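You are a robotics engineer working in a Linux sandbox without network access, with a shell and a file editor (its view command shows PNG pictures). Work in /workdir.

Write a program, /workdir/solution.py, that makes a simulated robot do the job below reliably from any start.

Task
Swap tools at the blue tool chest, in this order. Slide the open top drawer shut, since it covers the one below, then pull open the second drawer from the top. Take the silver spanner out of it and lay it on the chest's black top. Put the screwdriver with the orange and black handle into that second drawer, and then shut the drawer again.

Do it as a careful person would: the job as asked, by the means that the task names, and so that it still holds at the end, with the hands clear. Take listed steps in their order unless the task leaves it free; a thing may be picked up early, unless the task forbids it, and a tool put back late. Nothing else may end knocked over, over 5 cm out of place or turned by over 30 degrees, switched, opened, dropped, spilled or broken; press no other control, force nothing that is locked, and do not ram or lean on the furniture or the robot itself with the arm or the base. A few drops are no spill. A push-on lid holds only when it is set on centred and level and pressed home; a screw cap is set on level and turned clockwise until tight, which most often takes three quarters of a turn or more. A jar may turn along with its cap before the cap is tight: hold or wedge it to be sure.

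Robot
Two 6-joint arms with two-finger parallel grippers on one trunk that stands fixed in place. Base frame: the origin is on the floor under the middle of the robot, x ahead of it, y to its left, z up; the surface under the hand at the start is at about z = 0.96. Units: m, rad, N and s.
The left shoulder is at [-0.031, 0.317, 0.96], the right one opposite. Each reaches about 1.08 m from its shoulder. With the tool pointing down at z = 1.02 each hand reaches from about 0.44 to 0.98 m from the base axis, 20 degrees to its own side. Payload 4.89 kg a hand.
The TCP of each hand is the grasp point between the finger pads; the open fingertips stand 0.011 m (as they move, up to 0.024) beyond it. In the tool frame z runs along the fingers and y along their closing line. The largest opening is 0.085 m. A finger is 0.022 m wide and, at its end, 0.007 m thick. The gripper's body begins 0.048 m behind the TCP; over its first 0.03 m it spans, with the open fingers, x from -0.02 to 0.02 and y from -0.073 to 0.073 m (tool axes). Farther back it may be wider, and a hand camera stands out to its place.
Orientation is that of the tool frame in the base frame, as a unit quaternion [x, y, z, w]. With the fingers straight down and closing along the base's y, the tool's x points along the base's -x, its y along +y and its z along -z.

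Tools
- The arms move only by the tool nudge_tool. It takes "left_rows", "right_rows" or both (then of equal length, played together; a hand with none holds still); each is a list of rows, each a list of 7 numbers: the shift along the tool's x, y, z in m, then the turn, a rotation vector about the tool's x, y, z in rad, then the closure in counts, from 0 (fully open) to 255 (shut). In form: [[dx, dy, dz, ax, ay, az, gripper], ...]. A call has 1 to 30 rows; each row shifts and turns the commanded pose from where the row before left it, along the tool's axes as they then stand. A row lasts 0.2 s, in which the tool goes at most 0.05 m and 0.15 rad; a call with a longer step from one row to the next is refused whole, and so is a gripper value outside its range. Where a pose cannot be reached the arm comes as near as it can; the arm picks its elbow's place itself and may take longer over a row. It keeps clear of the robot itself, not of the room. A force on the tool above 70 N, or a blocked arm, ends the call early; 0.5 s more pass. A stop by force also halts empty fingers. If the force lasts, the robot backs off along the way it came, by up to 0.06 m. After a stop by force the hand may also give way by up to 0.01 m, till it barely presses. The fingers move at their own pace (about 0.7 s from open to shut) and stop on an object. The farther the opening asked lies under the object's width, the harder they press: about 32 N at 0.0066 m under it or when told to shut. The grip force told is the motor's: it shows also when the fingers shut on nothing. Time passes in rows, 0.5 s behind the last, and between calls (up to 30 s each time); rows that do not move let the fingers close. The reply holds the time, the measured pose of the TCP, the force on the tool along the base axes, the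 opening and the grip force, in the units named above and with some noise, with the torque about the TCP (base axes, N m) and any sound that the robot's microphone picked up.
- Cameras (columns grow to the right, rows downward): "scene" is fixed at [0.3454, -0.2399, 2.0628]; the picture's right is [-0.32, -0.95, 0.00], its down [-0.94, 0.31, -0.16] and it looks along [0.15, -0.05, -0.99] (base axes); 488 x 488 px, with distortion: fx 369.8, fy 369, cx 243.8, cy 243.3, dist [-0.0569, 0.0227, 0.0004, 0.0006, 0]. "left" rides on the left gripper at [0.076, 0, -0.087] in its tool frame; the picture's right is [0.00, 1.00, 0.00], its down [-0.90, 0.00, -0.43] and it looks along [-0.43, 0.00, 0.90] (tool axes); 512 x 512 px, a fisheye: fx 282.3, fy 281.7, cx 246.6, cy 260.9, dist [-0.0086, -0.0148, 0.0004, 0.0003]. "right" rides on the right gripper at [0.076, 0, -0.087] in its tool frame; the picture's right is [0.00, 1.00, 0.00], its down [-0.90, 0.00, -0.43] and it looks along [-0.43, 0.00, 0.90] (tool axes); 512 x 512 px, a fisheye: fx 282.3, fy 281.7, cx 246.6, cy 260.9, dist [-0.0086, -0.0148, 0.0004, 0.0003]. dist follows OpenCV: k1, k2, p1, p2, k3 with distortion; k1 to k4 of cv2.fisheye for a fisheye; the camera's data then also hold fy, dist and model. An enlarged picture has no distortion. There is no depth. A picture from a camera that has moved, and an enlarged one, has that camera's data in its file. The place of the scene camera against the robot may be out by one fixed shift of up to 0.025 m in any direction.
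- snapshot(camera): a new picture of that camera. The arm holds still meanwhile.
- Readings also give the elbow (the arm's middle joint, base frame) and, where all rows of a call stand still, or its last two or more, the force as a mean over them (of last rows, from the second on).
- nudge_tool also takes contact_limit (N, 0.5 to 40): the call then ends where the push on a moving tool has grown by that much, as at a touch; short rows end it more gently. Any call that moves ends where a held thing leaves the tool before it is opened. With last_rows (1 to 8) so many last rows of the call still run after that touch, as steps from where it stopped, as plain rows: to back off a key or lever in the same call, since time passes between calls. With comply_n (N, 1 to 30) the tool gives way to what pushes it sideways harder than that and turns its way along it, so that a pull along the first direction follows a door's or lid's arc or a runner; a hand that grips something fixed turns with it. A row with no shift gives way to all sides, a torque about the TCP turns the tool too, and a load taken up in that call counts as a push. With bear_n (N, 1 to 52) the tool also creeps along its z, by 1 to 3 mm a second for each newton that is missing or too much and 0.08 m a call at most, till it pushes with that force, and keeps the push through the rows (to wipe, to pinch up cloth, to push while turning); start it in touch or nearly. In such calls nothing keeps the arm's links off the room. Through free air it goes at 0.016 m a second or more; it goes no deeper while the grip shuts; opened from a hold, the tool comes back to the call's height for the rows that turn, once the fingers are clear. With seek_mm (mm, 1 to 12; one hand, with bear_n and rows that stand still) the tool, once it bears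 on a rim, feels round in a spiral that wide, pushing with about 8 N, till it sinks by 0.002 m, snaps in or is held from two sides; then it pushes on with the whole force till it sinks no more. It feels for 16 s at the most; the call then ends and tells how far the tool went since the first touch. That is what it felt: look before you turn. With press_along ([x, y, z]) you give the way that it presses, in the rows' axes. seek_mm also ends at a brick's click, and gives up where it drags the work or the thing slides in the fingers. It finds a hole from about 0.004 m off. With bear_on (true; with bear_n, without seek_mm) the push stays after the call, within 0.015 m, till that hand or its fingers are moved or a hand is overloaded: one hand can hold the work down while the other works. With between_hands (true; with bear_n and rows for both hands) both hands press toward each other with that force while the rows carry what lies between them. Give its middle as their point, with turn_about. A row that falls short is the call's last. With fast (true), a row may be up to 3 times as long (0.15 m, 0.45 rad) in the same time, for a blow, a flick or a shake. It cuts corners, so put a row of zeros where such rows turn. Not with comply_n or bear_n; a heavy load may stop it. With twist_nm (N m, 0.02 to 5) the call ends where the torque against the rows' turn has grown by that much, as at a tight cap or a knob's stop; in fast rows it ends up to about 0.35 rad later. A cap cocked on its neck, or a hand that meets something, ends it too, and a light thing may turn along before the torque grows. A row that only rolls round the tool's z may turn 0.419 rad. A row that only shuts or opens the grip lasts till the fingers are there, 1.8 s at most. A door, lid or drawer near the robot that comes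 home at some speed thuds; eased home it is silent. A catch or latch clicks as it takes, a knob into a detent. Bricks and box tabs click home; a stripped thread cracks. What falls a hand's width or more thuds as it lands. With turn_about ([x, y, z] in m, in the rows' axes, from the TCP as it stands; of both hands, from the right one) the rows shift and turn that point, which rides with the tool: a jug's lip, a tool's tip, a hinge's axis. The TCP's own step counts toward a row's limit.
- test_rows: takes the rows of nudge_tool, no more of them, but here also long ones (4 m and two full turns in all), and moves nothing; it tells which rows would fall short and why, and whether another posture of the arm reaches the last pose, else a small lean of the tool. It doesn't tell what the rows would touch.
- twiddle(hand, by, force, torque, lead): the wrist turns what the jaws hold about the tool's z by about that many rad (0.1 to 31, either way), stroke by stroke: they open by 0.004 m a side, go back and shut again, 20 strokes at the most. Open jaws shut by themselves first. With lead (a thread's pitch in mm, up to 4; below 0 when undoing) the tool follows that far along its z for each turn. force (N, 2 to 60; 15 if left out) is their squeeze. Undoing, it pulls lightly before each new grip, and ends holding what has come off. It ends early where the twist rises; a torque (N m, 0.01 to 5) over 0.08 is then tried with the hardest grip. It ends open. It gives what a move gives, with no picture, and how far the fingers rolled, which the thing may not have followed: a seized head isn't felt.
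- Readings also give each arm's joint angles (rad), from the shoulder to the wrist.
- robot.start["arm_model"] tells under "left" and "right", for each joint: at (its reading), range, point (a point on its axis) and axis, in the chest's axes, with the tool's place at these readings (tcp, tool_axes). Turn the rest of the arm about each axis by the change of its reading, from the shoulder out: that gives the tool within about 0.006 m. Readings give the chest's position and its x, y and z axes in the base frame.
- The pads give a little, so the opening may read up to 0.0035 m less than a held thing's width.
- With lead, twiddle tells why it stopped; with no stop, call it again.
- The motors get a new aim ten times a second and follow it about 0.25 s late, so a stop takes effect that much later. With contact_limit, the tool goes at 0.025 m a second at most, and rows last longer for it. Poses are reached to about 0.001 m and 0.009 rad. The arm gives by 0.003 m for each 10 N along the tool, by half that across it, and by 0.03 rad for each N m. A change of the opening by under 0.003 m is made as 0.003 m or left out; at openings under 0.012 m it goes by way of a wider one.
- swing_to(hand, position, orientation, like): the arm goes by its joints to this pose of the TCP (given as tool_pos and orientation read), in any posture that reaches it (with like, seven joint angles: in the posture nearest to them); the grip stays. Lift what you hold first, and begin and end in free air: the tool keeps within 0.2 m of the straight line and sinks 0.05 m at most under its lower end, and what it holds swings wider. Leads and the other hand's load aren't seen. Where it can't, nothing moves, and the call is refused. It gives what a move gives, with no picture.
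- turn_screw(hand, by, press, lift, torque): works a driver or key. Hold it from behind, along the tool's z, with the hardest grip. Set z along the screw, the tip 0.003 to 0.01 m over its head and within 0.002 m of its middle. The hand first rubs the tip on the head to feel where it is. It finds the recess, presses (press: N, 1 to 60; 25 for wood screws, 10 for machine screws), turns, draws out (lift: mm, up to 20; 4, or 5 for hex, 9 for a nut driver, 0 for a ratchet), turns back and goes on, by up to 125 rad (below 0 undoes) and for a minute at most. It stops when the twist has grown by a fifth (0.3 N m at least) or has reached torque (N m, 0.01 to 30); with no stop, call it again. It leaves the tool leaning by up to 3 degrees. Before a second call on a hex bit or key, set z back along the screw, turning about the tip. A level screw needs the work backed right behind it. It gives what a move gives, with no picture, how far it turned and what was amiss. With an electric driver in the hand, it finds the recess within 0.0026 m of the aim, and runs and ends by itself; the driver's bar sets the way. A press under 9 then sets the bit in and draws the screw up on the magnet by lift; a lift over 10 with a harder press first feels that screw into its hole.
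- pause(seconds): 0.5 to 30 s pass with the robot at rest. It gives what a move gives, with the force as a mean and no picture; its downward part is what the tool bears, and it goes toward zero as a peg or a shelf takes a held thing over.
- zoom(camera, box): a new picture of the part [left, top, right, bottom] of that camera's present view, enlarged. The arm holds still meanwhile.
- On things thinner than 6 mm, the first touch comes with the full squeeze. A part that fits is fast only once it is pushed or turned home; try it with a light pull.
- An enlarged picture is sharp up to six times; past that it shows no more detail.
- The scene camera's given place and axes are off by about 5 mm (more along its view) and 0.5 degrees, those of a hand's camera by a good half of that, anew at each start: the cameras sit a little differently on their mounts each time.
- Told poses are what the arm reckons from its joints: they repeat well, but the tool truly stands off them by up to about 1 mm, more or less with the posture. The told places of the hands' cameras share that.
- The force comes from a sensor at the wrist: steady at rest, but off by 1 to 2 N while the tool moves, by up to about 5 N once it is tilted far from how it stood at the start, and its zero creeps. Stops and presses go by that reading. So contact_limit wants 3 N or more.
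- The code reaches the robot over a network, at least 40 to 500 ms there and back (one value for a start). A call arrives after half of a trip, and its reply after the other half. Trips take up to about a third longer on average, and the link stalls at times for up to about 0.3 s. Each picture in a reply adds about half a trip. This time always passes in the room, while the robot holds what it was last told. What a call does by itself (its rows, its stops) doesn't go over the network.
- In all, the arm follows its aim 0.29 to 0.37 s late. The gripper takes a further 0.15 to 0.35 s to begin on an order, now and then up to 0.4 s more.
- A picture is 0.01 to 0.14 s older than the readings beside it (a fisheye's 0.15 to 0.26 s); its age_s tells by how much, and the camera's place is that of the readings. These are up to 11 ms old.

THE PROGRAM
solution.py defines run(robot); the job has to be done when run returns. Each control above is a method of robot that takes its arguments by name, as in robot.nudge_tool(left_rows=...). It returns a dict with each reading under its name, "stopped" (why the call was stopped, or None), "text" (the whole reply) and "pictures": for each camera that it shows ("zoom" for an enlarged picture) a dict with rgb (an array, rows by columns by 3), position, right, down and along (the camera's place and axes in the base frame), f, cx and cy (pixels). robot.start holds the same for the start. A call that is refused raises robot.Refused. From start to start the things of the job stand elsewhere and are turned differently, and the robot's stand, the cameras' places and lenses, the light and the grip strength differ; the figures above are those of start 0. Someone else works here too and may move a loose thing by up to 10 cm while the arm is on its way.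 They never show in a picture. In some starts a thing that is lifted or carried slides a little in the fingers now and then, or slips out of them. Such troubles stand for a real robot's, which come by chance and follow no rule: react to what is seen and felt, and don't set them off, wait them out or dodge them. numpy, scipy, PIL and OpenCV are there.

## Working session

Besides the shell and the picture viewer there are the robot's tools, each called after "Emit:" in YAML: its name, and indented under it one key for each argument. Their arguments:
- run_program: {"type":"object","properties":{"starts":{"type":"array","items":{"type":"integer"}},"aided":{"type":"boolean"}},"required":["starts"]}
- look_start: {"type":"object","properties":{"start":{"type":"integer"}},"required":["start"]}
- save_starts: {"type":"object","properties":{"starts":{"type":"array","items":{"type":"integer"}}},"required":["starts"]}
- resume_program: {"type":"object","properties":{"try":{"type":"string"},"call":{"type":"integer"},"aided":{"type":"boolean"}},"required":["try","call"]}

Start 0 reads:
clock: 0.0
left_tool_pos: [0.3852, -0.0463, 1.2721]
left_orientation: [-0.001, 1.0, 0.0, -0.001]
left_contact_force: [0.0, 0.0, 0.0]
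left_moment: [0.0, 0.0, 0.0]
left_gripper_width: 0.0853
left_grip_force: 0.0
left_joint angles: [0.723, 0.202, 0.0, 1.009, 1.211, 1.569, 0.724]
left_elbow: [0.12, 0.3581, 1.3762]
right_tool_pos: [0.4443, -0.6657, 1.2128]
right_orientation: [0.0, 1.0, 0.0, 0.0]
right_contact_force: [0.0, 0.0, 0.0]
right_moment: [0.0, 0.0, 0.0]
right_gripper_width: 0.0853
right_grip_force: 0.0
right_joint angles: [-0.867, -0.115, 0.0, 1.499, 1.384, 1.571, -0.867]
right_elbow: [0.034, -0.378, 1.3822]
chest position: [-0.0001, -0.0001, 0.9599]
chest axes: [[1.0, 0.0, 0.0], [0.0, 1.0, 0.0], [0.0, 0.0, 1.0]]
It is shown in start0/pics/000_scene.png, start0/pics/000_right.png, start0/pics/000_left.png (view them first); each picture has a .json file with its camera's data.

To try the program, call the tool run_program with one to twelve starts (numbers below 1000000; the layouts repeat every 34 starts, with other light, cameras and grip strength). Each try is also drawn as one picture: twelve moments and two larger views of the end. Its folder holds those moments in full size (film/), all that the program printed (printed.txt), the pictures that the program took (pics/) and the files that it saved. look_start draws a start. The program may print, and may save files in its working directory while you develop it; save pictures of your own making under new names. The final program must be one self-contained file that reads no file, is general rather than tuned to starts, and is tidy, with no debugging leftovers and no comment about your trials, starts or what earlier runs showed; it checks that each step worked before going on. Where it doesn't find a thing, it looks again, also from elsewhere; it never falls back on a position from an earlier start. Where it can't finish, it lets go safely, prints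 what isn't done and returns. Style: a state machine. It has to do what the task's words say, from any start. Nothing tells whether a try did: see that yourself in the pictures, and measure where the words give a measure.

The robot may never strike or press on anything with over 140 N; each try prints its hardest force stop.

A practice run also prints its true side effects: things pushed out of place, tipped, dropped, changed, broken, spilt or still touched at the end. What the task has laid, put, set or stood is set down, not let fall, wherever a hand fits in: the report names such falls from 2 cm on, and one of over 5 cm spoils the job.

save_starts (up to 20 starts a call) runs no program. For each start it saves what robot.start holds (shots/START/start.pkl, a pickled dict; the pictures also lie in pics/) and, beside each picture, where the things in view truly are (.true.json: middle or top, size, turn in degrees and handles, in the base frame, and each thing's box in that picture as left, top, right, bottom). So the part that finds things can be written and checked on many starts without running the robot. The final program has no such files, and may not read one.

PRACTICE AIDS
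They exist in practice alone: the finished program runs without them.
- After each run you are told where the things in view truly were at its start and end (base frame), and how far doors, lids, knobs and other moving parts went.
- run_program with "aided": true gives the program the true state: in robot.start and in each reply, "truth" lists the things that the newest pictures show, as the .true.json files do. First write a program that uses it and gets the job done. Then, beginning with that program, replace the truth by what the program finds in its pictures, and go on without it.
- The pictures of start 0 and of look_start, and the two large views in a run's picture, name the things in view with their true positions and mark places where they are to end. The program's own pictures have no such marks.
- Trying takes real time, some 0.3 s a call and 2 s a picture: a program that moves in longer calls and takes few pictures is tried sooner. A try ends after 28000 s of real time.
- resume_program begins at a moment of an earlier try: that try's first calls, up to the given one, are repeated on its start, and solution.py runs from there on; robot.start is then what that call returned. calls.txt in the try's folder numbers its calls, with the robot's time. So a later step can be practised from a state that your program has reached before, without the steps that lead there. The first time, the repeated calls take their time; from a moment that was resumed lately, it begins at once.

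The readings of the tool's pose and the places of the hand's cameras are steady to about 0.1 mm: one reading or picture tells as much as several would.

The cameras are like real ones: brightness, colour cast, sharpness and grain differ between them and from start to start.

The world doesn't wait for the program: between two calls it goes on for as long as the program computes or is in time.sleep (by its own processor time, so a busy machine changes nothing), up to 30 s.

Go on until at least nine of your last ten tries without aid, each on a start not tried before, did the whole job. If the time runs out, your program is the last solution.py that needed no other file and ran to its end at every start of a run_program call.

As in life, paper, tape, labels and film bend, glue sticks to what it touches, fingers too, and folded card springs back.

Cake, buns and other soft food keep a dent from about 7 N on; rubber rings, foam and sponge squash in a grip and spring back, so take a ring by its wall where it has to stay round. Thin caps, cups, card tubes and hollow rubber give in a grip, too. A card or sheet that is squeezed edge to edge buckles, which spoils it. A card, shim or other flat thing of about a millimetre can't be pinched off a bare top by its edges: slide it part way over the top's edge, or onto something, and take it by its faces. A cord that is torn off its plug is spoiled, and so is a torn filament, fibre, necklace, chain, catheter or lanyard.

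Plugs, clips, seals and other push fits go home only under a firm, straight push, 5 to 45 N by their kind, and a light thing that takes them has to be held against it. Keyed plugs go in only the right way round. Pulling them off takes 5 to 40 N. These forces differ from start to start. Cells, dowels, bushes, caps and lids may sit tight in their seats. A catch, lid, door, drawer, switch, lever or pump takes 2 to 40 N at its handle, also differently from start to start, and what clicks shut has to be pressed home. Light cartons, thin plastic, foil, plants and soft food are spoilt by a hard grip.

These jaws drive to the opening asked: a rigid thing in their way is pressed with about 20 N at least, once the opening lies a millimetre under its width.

```bash
cd /workdir; ls -laR . | head -50; cat start0/pics/*.json; nproc; free -g; python3 -c "import cv2, numpy, scipy; print(cv2.__version__, numpy.__version__, scipy.__version__)"
```

```text
.:
total 16
drwxr-xr-x  4 agent agent 4096 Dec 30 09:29 .
drwxr-xr-x 22 root  root  4096 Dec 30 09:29 ..
drwxr-xr-x  2 agent agent 4096 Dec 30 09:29 pics
drwxr-xr-x  3 agent agent 4096 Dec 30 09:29 start0

./pics:
total 8
drwxr-xr-x 2 agent agent 4096 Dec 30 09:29 .
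drwxr-xr-x 4 agent agent 4096 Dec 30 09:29 ..

./start0:
total 12
drwxr-xr-x 3 agent agent 4096 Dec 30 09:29 .
drwxr-xr-x 4 agent agent 4096 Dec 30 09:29 ..
drwxr-xr-x 2 agent agent 4096 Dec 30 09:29 pics

./start0/pics:
total 996
drwxr-xr-x 2 agent agent   4096 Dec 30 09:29 .
drwxr-xr-x 3 agent agent   4096 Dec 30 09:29 ..
-rw-r--r-- 1 agent agent    269 Jan  1  1970 000_left.json
-rw-r--r-- 1 agent agent 300206 Jan  1  1970 000_left.png
-rw-r--r-- 1 agent agent    273 Jan  1  1970 000_right.json
-rw-r--r-- 1 agent agent 340605 Jan  1  1970 000_right.png
-rw-r--r-- 1 agent agent    276 Jan  1  1970 000_scene.json
-rw-r--r-- 1 agent agent 350259 Jan  1  1970 000_scene.png
{"position": [0.3097, -0.0464, 1.359], "right": [-0.0016, 1.0, 0.0], "down": [0.9025, 0.0015, 0.4307], "along": [0.4307, 0.0007, -0.9025], "f": 282.3, "cx": 246.6, "cy": 260.9, "fy": 281.7, "dist": [-0.0086, -0.0148, 0.0004, 0.0003], "model": "fisheye", "age_s": 0.175}{"position": [0.3693, -0.665, 1.3005], "right": [-0.0001, 1.0, 0.0015], "down": [0.9022, -0.0006, 0.4313], "along": [0.4313, 0.0014, -0.9022], "f": 282.3, "cx": 246.6, "cy": 260.9, "fy": 281.7, "dist": [-0.0086, -0.0148, 0.0004, 0.0003], "model": "fisheye", "age_s": 0.211}{"position": [0.3454, -0.2399, 2.0628], "right": [-0.319, -0.9478, 0.0], "down": [-0.9356, 0.3149, -0.1599], "along": [0.1515, -0.051, -0.9871], "f": 369.8, "cx": 243.8, "cy": 243.3, "fy": 369.0, "dist": [-0.0569, 0.0227, 0.0004, 0.0006, 0], "model": "radial", "age_s": 0.081}2
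               total        used        free      shared  buff/cache   available
Mem:               3           0           3           0           0           3
Swap:              0           0           0
4.12.0 2.3.5 1.16.1
```

View /workdir/start0/pics/000_scene.png

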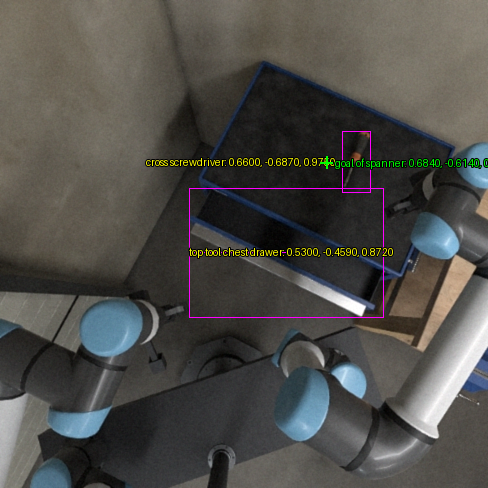

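View /workdir/start0/pics/000_right.png

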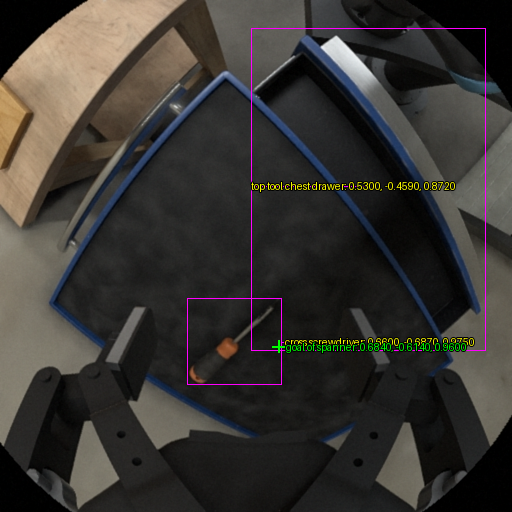

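View /workdir/start0/pics/000_left.png

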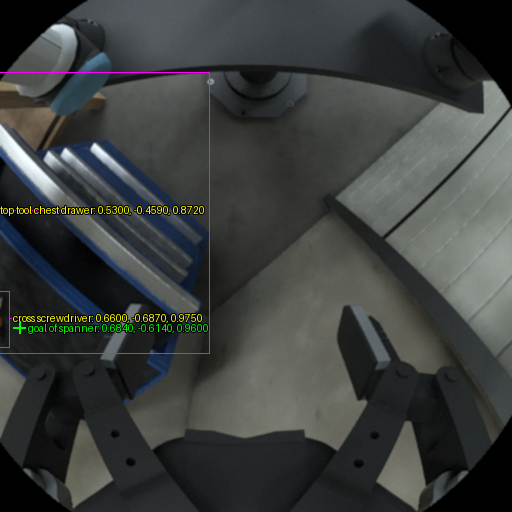

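Emit:
save_starts:
  starts: [0,1,2,3,4,5,6,7,8,9,10,11,12,13,14,15,16,17,18,19]

```text
shots/0: start.pkl, pics/000_scene.true.json, pics/000_right.true.json, pics/000_left.true.json
shots/1: start.pkl, pics/000_scene.true.json, pics/000_right.true.json, pics/000_left.true.json
shots/2: start.pkl, pics/000_scene.true.json, pics/000_right.true.json, pics/000_left.true.json
shots/3: start.pkl, pics/000_scene.true.json, pics/000_right.true.json, pics/000_left.true.json
shots/4: start.pkl, pics/000_scene.true.json, pics/000_right.true.json, pics/000_left.true.json
shots/5: start.pkl, pics/000_scene.true.json, pics/000_right.true.json, pics/000_left.true.json
shots/6: start.pkl, pics/000_scene.true.json, pics/000_right.true.json, pics/000_left.true.json
shots/7: start.pkl, pics/000_scene.true.json, pics/000_right.true.json, pics/000_left.true.json
shots/8: start.pkl, pics/000_scene.true.json, pics/000_right.true.json, pics/000_left.true.json
shots/9: start.pkl, pics/000_scene.true.json, pics/000_right.true.json, pics/000_left.true.json
shots/10: start.pkl, pics/000_scene.true.json, pics/000_right.true.json, pics/000_left.true.json
shots/11: start.pkl, pics/000_scene.true.json, pics/000_right.true.json, pics/000_left.true.json
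shots/12: start.pkl, pics/000_scene.true.json, pics/000_right.true.json, pics/000_left.true.json
shots/13: start.pkl, pics/000_scene.true.json, pics/000_right.true.json, pics/000_left.true.json
shots/14: start.pkl, pics/000_scene.true.json, pics/000_right.true.json, pics/000_left.true.json
shots/15: start.pkl, pics/000_scene.true.json, pics/000_right.true.json, pics/000_left.true.json
shots/16: start.pkl, pics/000_scene.true.json, pics/000_right.true.json, pics/000_left.true.json
shots/17: start.pkl, pics/000_scene.true.json, pics/000_right.true.json, pics/000_left.true.json
shots/18: start.pkl, pics/000_scene.true.json, pics/000_right.true.json, pics/000_left.true.json
shots/19: start.pkl, pics/000_scene.true.json, pics/000_right.true.json, pics/000_left.true.json
```

Emit:
save_starts:
  starts: [20,21,22,23,24,25,26,27,28,29,30,31,32,33,34,35,36,37,38,39]

```text
shots/20: start.pkl, pics/000_scene.true.json, pics/000_right.true.json, pics/000_left.true.json
shots/21: start.pkl, pics/000_scene.true.json, pics/000_right.true.json, pics/000_left.true.json
shots/22: start.pkl, pics/000_scene.true.json, pics/000_right.true.json, pics/000_left.true.json
shots/23: start.pkl, pics/000_scene.true.json, pics/000_right.true.json, pics/000_left.true.json
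shots/24: start.pkl, pics/000_scene.true.json, pics/000_right.true.json, pics/000_left.true.json
shots/25: start.pkl, pics/000_scene.true.json, pics/000_right.true.json, pics/000_left.true.json
shots/26: start.pkl, pics/000_scene.true.json, pics/000_right.true.json, pics/000_left.true.json
shots/27: start.pkl, pics/000_scene.true.json, pics/000_right.true.json, pics/000_left.true.json
shots/28: start.pkl, pics/000_scene.true.json, pics/000_right.true.json, pics/000_left.true.json
shots/29: start.pkl, pics/000_scene.true.json, pics/000_right.true.json, pics/000_left.true.json
shots/30: start.pkl, pics/000_scene.true.json, pics/000_right.true.json, pics/000_left.true.json
shots/31: start.pkl, pics/000_scene.true.json, pics/000_right.true.json, pics/000_left.true.json
shots/32: start.pkl, pics/000_scene.true.json, pics/000_right.true.json, pics/000_left.true.json
shots/33: start.pkl, pics/000_scene.true.json, pics/000_right.true.json, pics/000_left.true.json
shots/34: start.pkl, pics/000_scene.true.json, pics/000_right.true.json, pics/000_left.true.json
shots/35: start.pkl, pics/000_scene.true.json, pics/000_right.true.json, pics/000_left.true.json
shots/36: start.pkl, pics/000_scene.true.json, pics/000_right.true.json, pics/000_left.true.json
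shots/37: start.pkl, pics/000_scene.true.json, pics/000_right.true.json, pics/000_left.true.json
shots/38: start.pkl, pics/000_scene.true.json, pics/000_right.true.json, pics/000_left.true.json
shots/39: start.pkl, pics/000_scene.true.json, pics/000_right.true.json, pics/000_left.true.json
```

```bash
cd /workdir; ls -R shots/0; for f in shots/0/pics/*.true.json; do echo $f; cat $f; echo; done; python3 -c "
import pickle
d=pickle.load(open('shots/0/start.pkl','rb'))
for k,v in d.items():
    if k=='pictures':
        for c,p in v.items(): print(c,{a:(b if a!='rgb' else b.shape) for a,b in p.items()})
    else: print(k,repr(v))
"
```

```text
shots/0:
pics
start.pkl

shots/0/pics:
000_left.json
000_left.png
000_left.true.json
000_right.json
000_right.png
000_right.true.json
000_scene.json
000_scene.png
000_scene.true.json
shots/0/pics/000_left.true.json
{"time_s": 0.0, "things": [{"name": "top tool chest drawer", "centre": [0.53, -0.459, 0.872], "handles": [[0.414, -0.344, 0.912]], "moves": "slides", "axis": [-0.71, 0.71, 0.0], "now": 0.12, "shut_open": [0.0, 0.375], "box": [-27, 72, 209, 353]}, {"name": "tool chest top", "top": [0.684, -0.614, 0.96], "size": [0.656, 0.436], "yaw": -135.0}, {"name": "cross screwdriver", "centre": [0.66, -0.687, 0.975], "size": [0.204, 0.034, 0.031], "yaw": 140.0, "tilt": 0, "foot_top_z": [0.96, 0.991], "handles": [[0.703, -0.724, 0.975]], "box": [-15, 291, 9, 347]}]}
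shots/0/pics/000_right.true.json
{"time_s": 0.0, "things": [{"name": "top tool chest drawer", "centre": [0.53, -0.459, 0.872], "handles": [[0.414, -0.344, 0.912]], "moves": "slides", "axis": [-0.71, 0.71, 0.0], "now": 0.12, "shut_open": [0.0, 0.375], "box": [251, 28, 485, 350]}, {"name": "tool chest top", "top": [0.684, -0.614, 0.96], "size": [0.656, 0.436], "yaw": -135.0}, {"name": "cross screwdriver", "centre": [0.66, -0.687, 0.975], "size": [0.204, 0.034, 0.031], "yaw": 140.0, "tilt": 0, "foot_top_z": [0.96, 0.991], "handles": [[0.703, -0.724, 0.975]], "box": [187, 298, 281, 384]}]}
shots/0/pics/000_scene.true.json
{"time_s": 0.0, "things": [{"name": "top tool chest drawer", "centre": [0.53, -0.459, 0.872], "handles": [[0.414, -0.344, 0.912]], "moves": "slides", "axis": [-0.71, 0.71, 0.0], "now": 0.12, "shut_open": [0.0, 0.375], "box": [189, 188, 383, 317]}, {"name": "tool chest top", "top": [0.684, -0.614, 0.96], "size": [0.656, 0.436], "yaw": -135.0}, {"name": "cross screwdriver", "centre": [0.66, -0.687, 0.975], "size": [0.204, 0.034, 0.031], "yaw": 140.0, "tilt": 0, "foot_top_z": [0.96, 0.991], "handles": [[0.703, -0.724, 0.975]], "box": [342, 131, 370, 192]}]}
stopped None
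text 'clock: 0.0\nleft_tool_pos: [0.3852, -0.0463, 1.2721]\nleft_orientation: [-0.001, 1.0, 0.0, -0.001]\nleft_contact_force: [0.0, 0.0, 0.0]\nleft_moment: [0.0, 0.0, 0.0]\nleft_gripper_width: 0.0853\nleft_grip_force: 0.0\nleft_joint angles: [0.723, 0.202, 0.0, 1.009, 1.211, 1.569, 0.724]\nleft_elbow: [0.12, 0.3581, 1.3762]\nright_tool_pos: [0.4443, -0.6657, 1.2128]\nright_orientation: [0.0, 1.0, 0.0, 0.0]\nright_contact_force: [0.0, 0.0, 0.0]\nright_moment: [0.0, 0.0, 0.0]\nright_gripper_width: 0.0853\nright_grip_force: 0.0\nright_joint angles: [-0.867, -0.115, 0.0, 1.499, 1.384, 1.571, -0.867]\nright_elbow: [0.034, -0.378, 1.3822]\nchest position: [-0.0001, -0.0001, 0.9599]\nchest axes: [[1.0, 0.0, 0.0], [0.0, 1.0, 0.0], [0.0, 0.0, 1.0]]'
clock 0.0
left_tool_pos [0.3852, -0.0463, 1.2721]
left_orientation [-0.001, 1.0, 0.0, -0.001]
left_contact_force [0.0, 0.0, 0.0]
left_moment [0.0, 0.0, 0.0]
left_gripper_width 0.0853
left_grip_force 0.0
left_joint angles [0.723, 0.202, 0.0, 1.009, 1.211, 1.569, 0.724]
left_elbow [0.12, 0.3581, 1.3762]
right_tool_pos [0.4443, -0.6657, 1.2128]
right_orientation [0.0, 1.0, 0.0, 0.0]
right_contact_force [0.0, 0.0, 0.0]
right_moment [0.0, 0.0, 0.0]
right_gripper_width 0.0853
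right_grip_force 0.0
right_joint angles [-0.867, -0.115, 0.0, 1.499, 1.384, 1.571, -0.867]
right_elbow [0.034, -0.378, 1.3822]
chest position [-0.0001, -0.0001, 0.9599]
chest axes [[1.0, 0.0, 0.0], [0.0, 1.0, 0.0], [0.0, 0.0, 1.0]]
scene {'position': array([ 0.3454, -0.2399,  2.0628]), 'right': array([-0.319 , -0.9478,  0.    ]), 'down': array([-0.9356,  0.3149, -0.1599]), 'along': array([ 0.1515, -0.051 , -0.9871]), 'f': 369.8, 'cx': 243.8, 'cy': 243.3, 'fy': 369.0, 'dist': array([-0.0569,  0.0227,  0.0004,  0.0006,  0.    ]), 'model': 'radial', 'age_s': 0.081, 'rgb': (488, 488, 3)}
right {'position': array([ 0.3693, -0.665 ,  1.3005]), 'right': array([-1.0e-04,  1.0e+00,  1.5e-03]), 'down': array([ 9.022e-01, -6.000e-04,  4.313e-01]), 'along': array([ 0.4313,  0.0014, -0.9022]), 'f': 282.3, 'cx': 246.6, 'cy': 260.9, 'fy': 281.7, 'dist': array([-0.0086, -0.0148,  0.0004,  0.0003]), 'model': 'fisheye', 'age_s': 0.211, 'rgb': (512, 512, 3)}
left {'position': array([ 0.3097, -0.0464,  1.359 ]), 'right': array([-0.0016,  1.    ,  0.    ]), 'down': array([0.9025, 0.0015, 0.4307]), 'along': array([ 4.307e-01,  7.000e-04, -9.025e-01]), 'f': 282.3, 'cx': 246.6, 'cy': 260.9, 'fy': 281.7, 'dist': array([-0.0086, -0.0148,  0.0004,  0.0003]), 'model': 'fisheye', 'age_s': 0.175, 'rgb': (512, 512, 3)}
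arm_model {'left': {'at': [0.72326, 0.20298, 0.0, 1.00845, 1.21091, 1.5694, 0.72431], 'range': [[-2.96706, 2.96706], [-1.65806, 1.95477], [0.0, 0.0], [0.03491, 2.86234], [-1.15192, 4.76475], [-2.96706, 2.96706], [-3.05433, 3.05433]], 'point': [[0.06, 0.42, 0.0], [-0.0313, 0.3165, 0.0], [-0.0313, 0.3165, 0.0], [0.1196, 0.358, 0.4163], [0.3947, 0.1152, 0.5541], [0.3106, 0.02, 0.5541], [0.3855, -0.0463, 0.4541]], 'axis': [[0.0, 0.0, -1.0], [0.6619, 0.7496, 0.0], [0.0, 0.0, 0.0], [0.6619, 0.7496, 0.0], [-0.6619, -0.7496, 0.0], [0.7496, -0.6619, -0.0005], [0.0013, 0.0007, 1.0]], 'slides': [False, False, False, False, False, False, False], 'tcp': [0.3853, -0.0464, 0.312], 'tool_axes': [[-1.0, -0.001, 0.0013], [-0.001, 1.0, -0.0007], [-0.0013, -0.0007, -1.0]]}, 'right': {'at': [-0.86725, -0.11519, 0.0, 1.49941, 1.38352, 1.57045, -0.86708], 'range': [[-2.96706, 2.96706], [-1.65806, 1.95477], [0.0, 0.0], [0.03491, 2.86234], [-1.15192, 4.76475], [-2.96706, 2.96706], [-3.05433, 3.05433]], 'point': [[0.06, -0.42, 0.0], [0.1652, -0.3307, 0.0], [0.1652, -0.3307, 0.0], [0.0337, -0.3782, 0.4222], [0.2829, -0.6719, 0.4949], [0.3798, -0.5898, 0.4949], [0.4444, -0.6659, 0.3949]], 'axis': [[0.0, 0.0, 1.0], [0.7625, 0.647, 0.0], [0.0, 0.0, 0.0], [0.7625, 0.647, 0.0], [-0.7625, -0.647, 0.0], [-0.647, 0.7625, 0.0006], [-0.0002, 0.0007, -1.0]], 'slides': [False, False, False, False, False, False, False], 'tcp': [0.4444, -0.6658, 0.2528], 'tool_axes': [[-1.0, 0.0, 0.0002], [0.0, 1.0, 0.0007], [-0.0002, 0.0007, -1.0]]}}
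```

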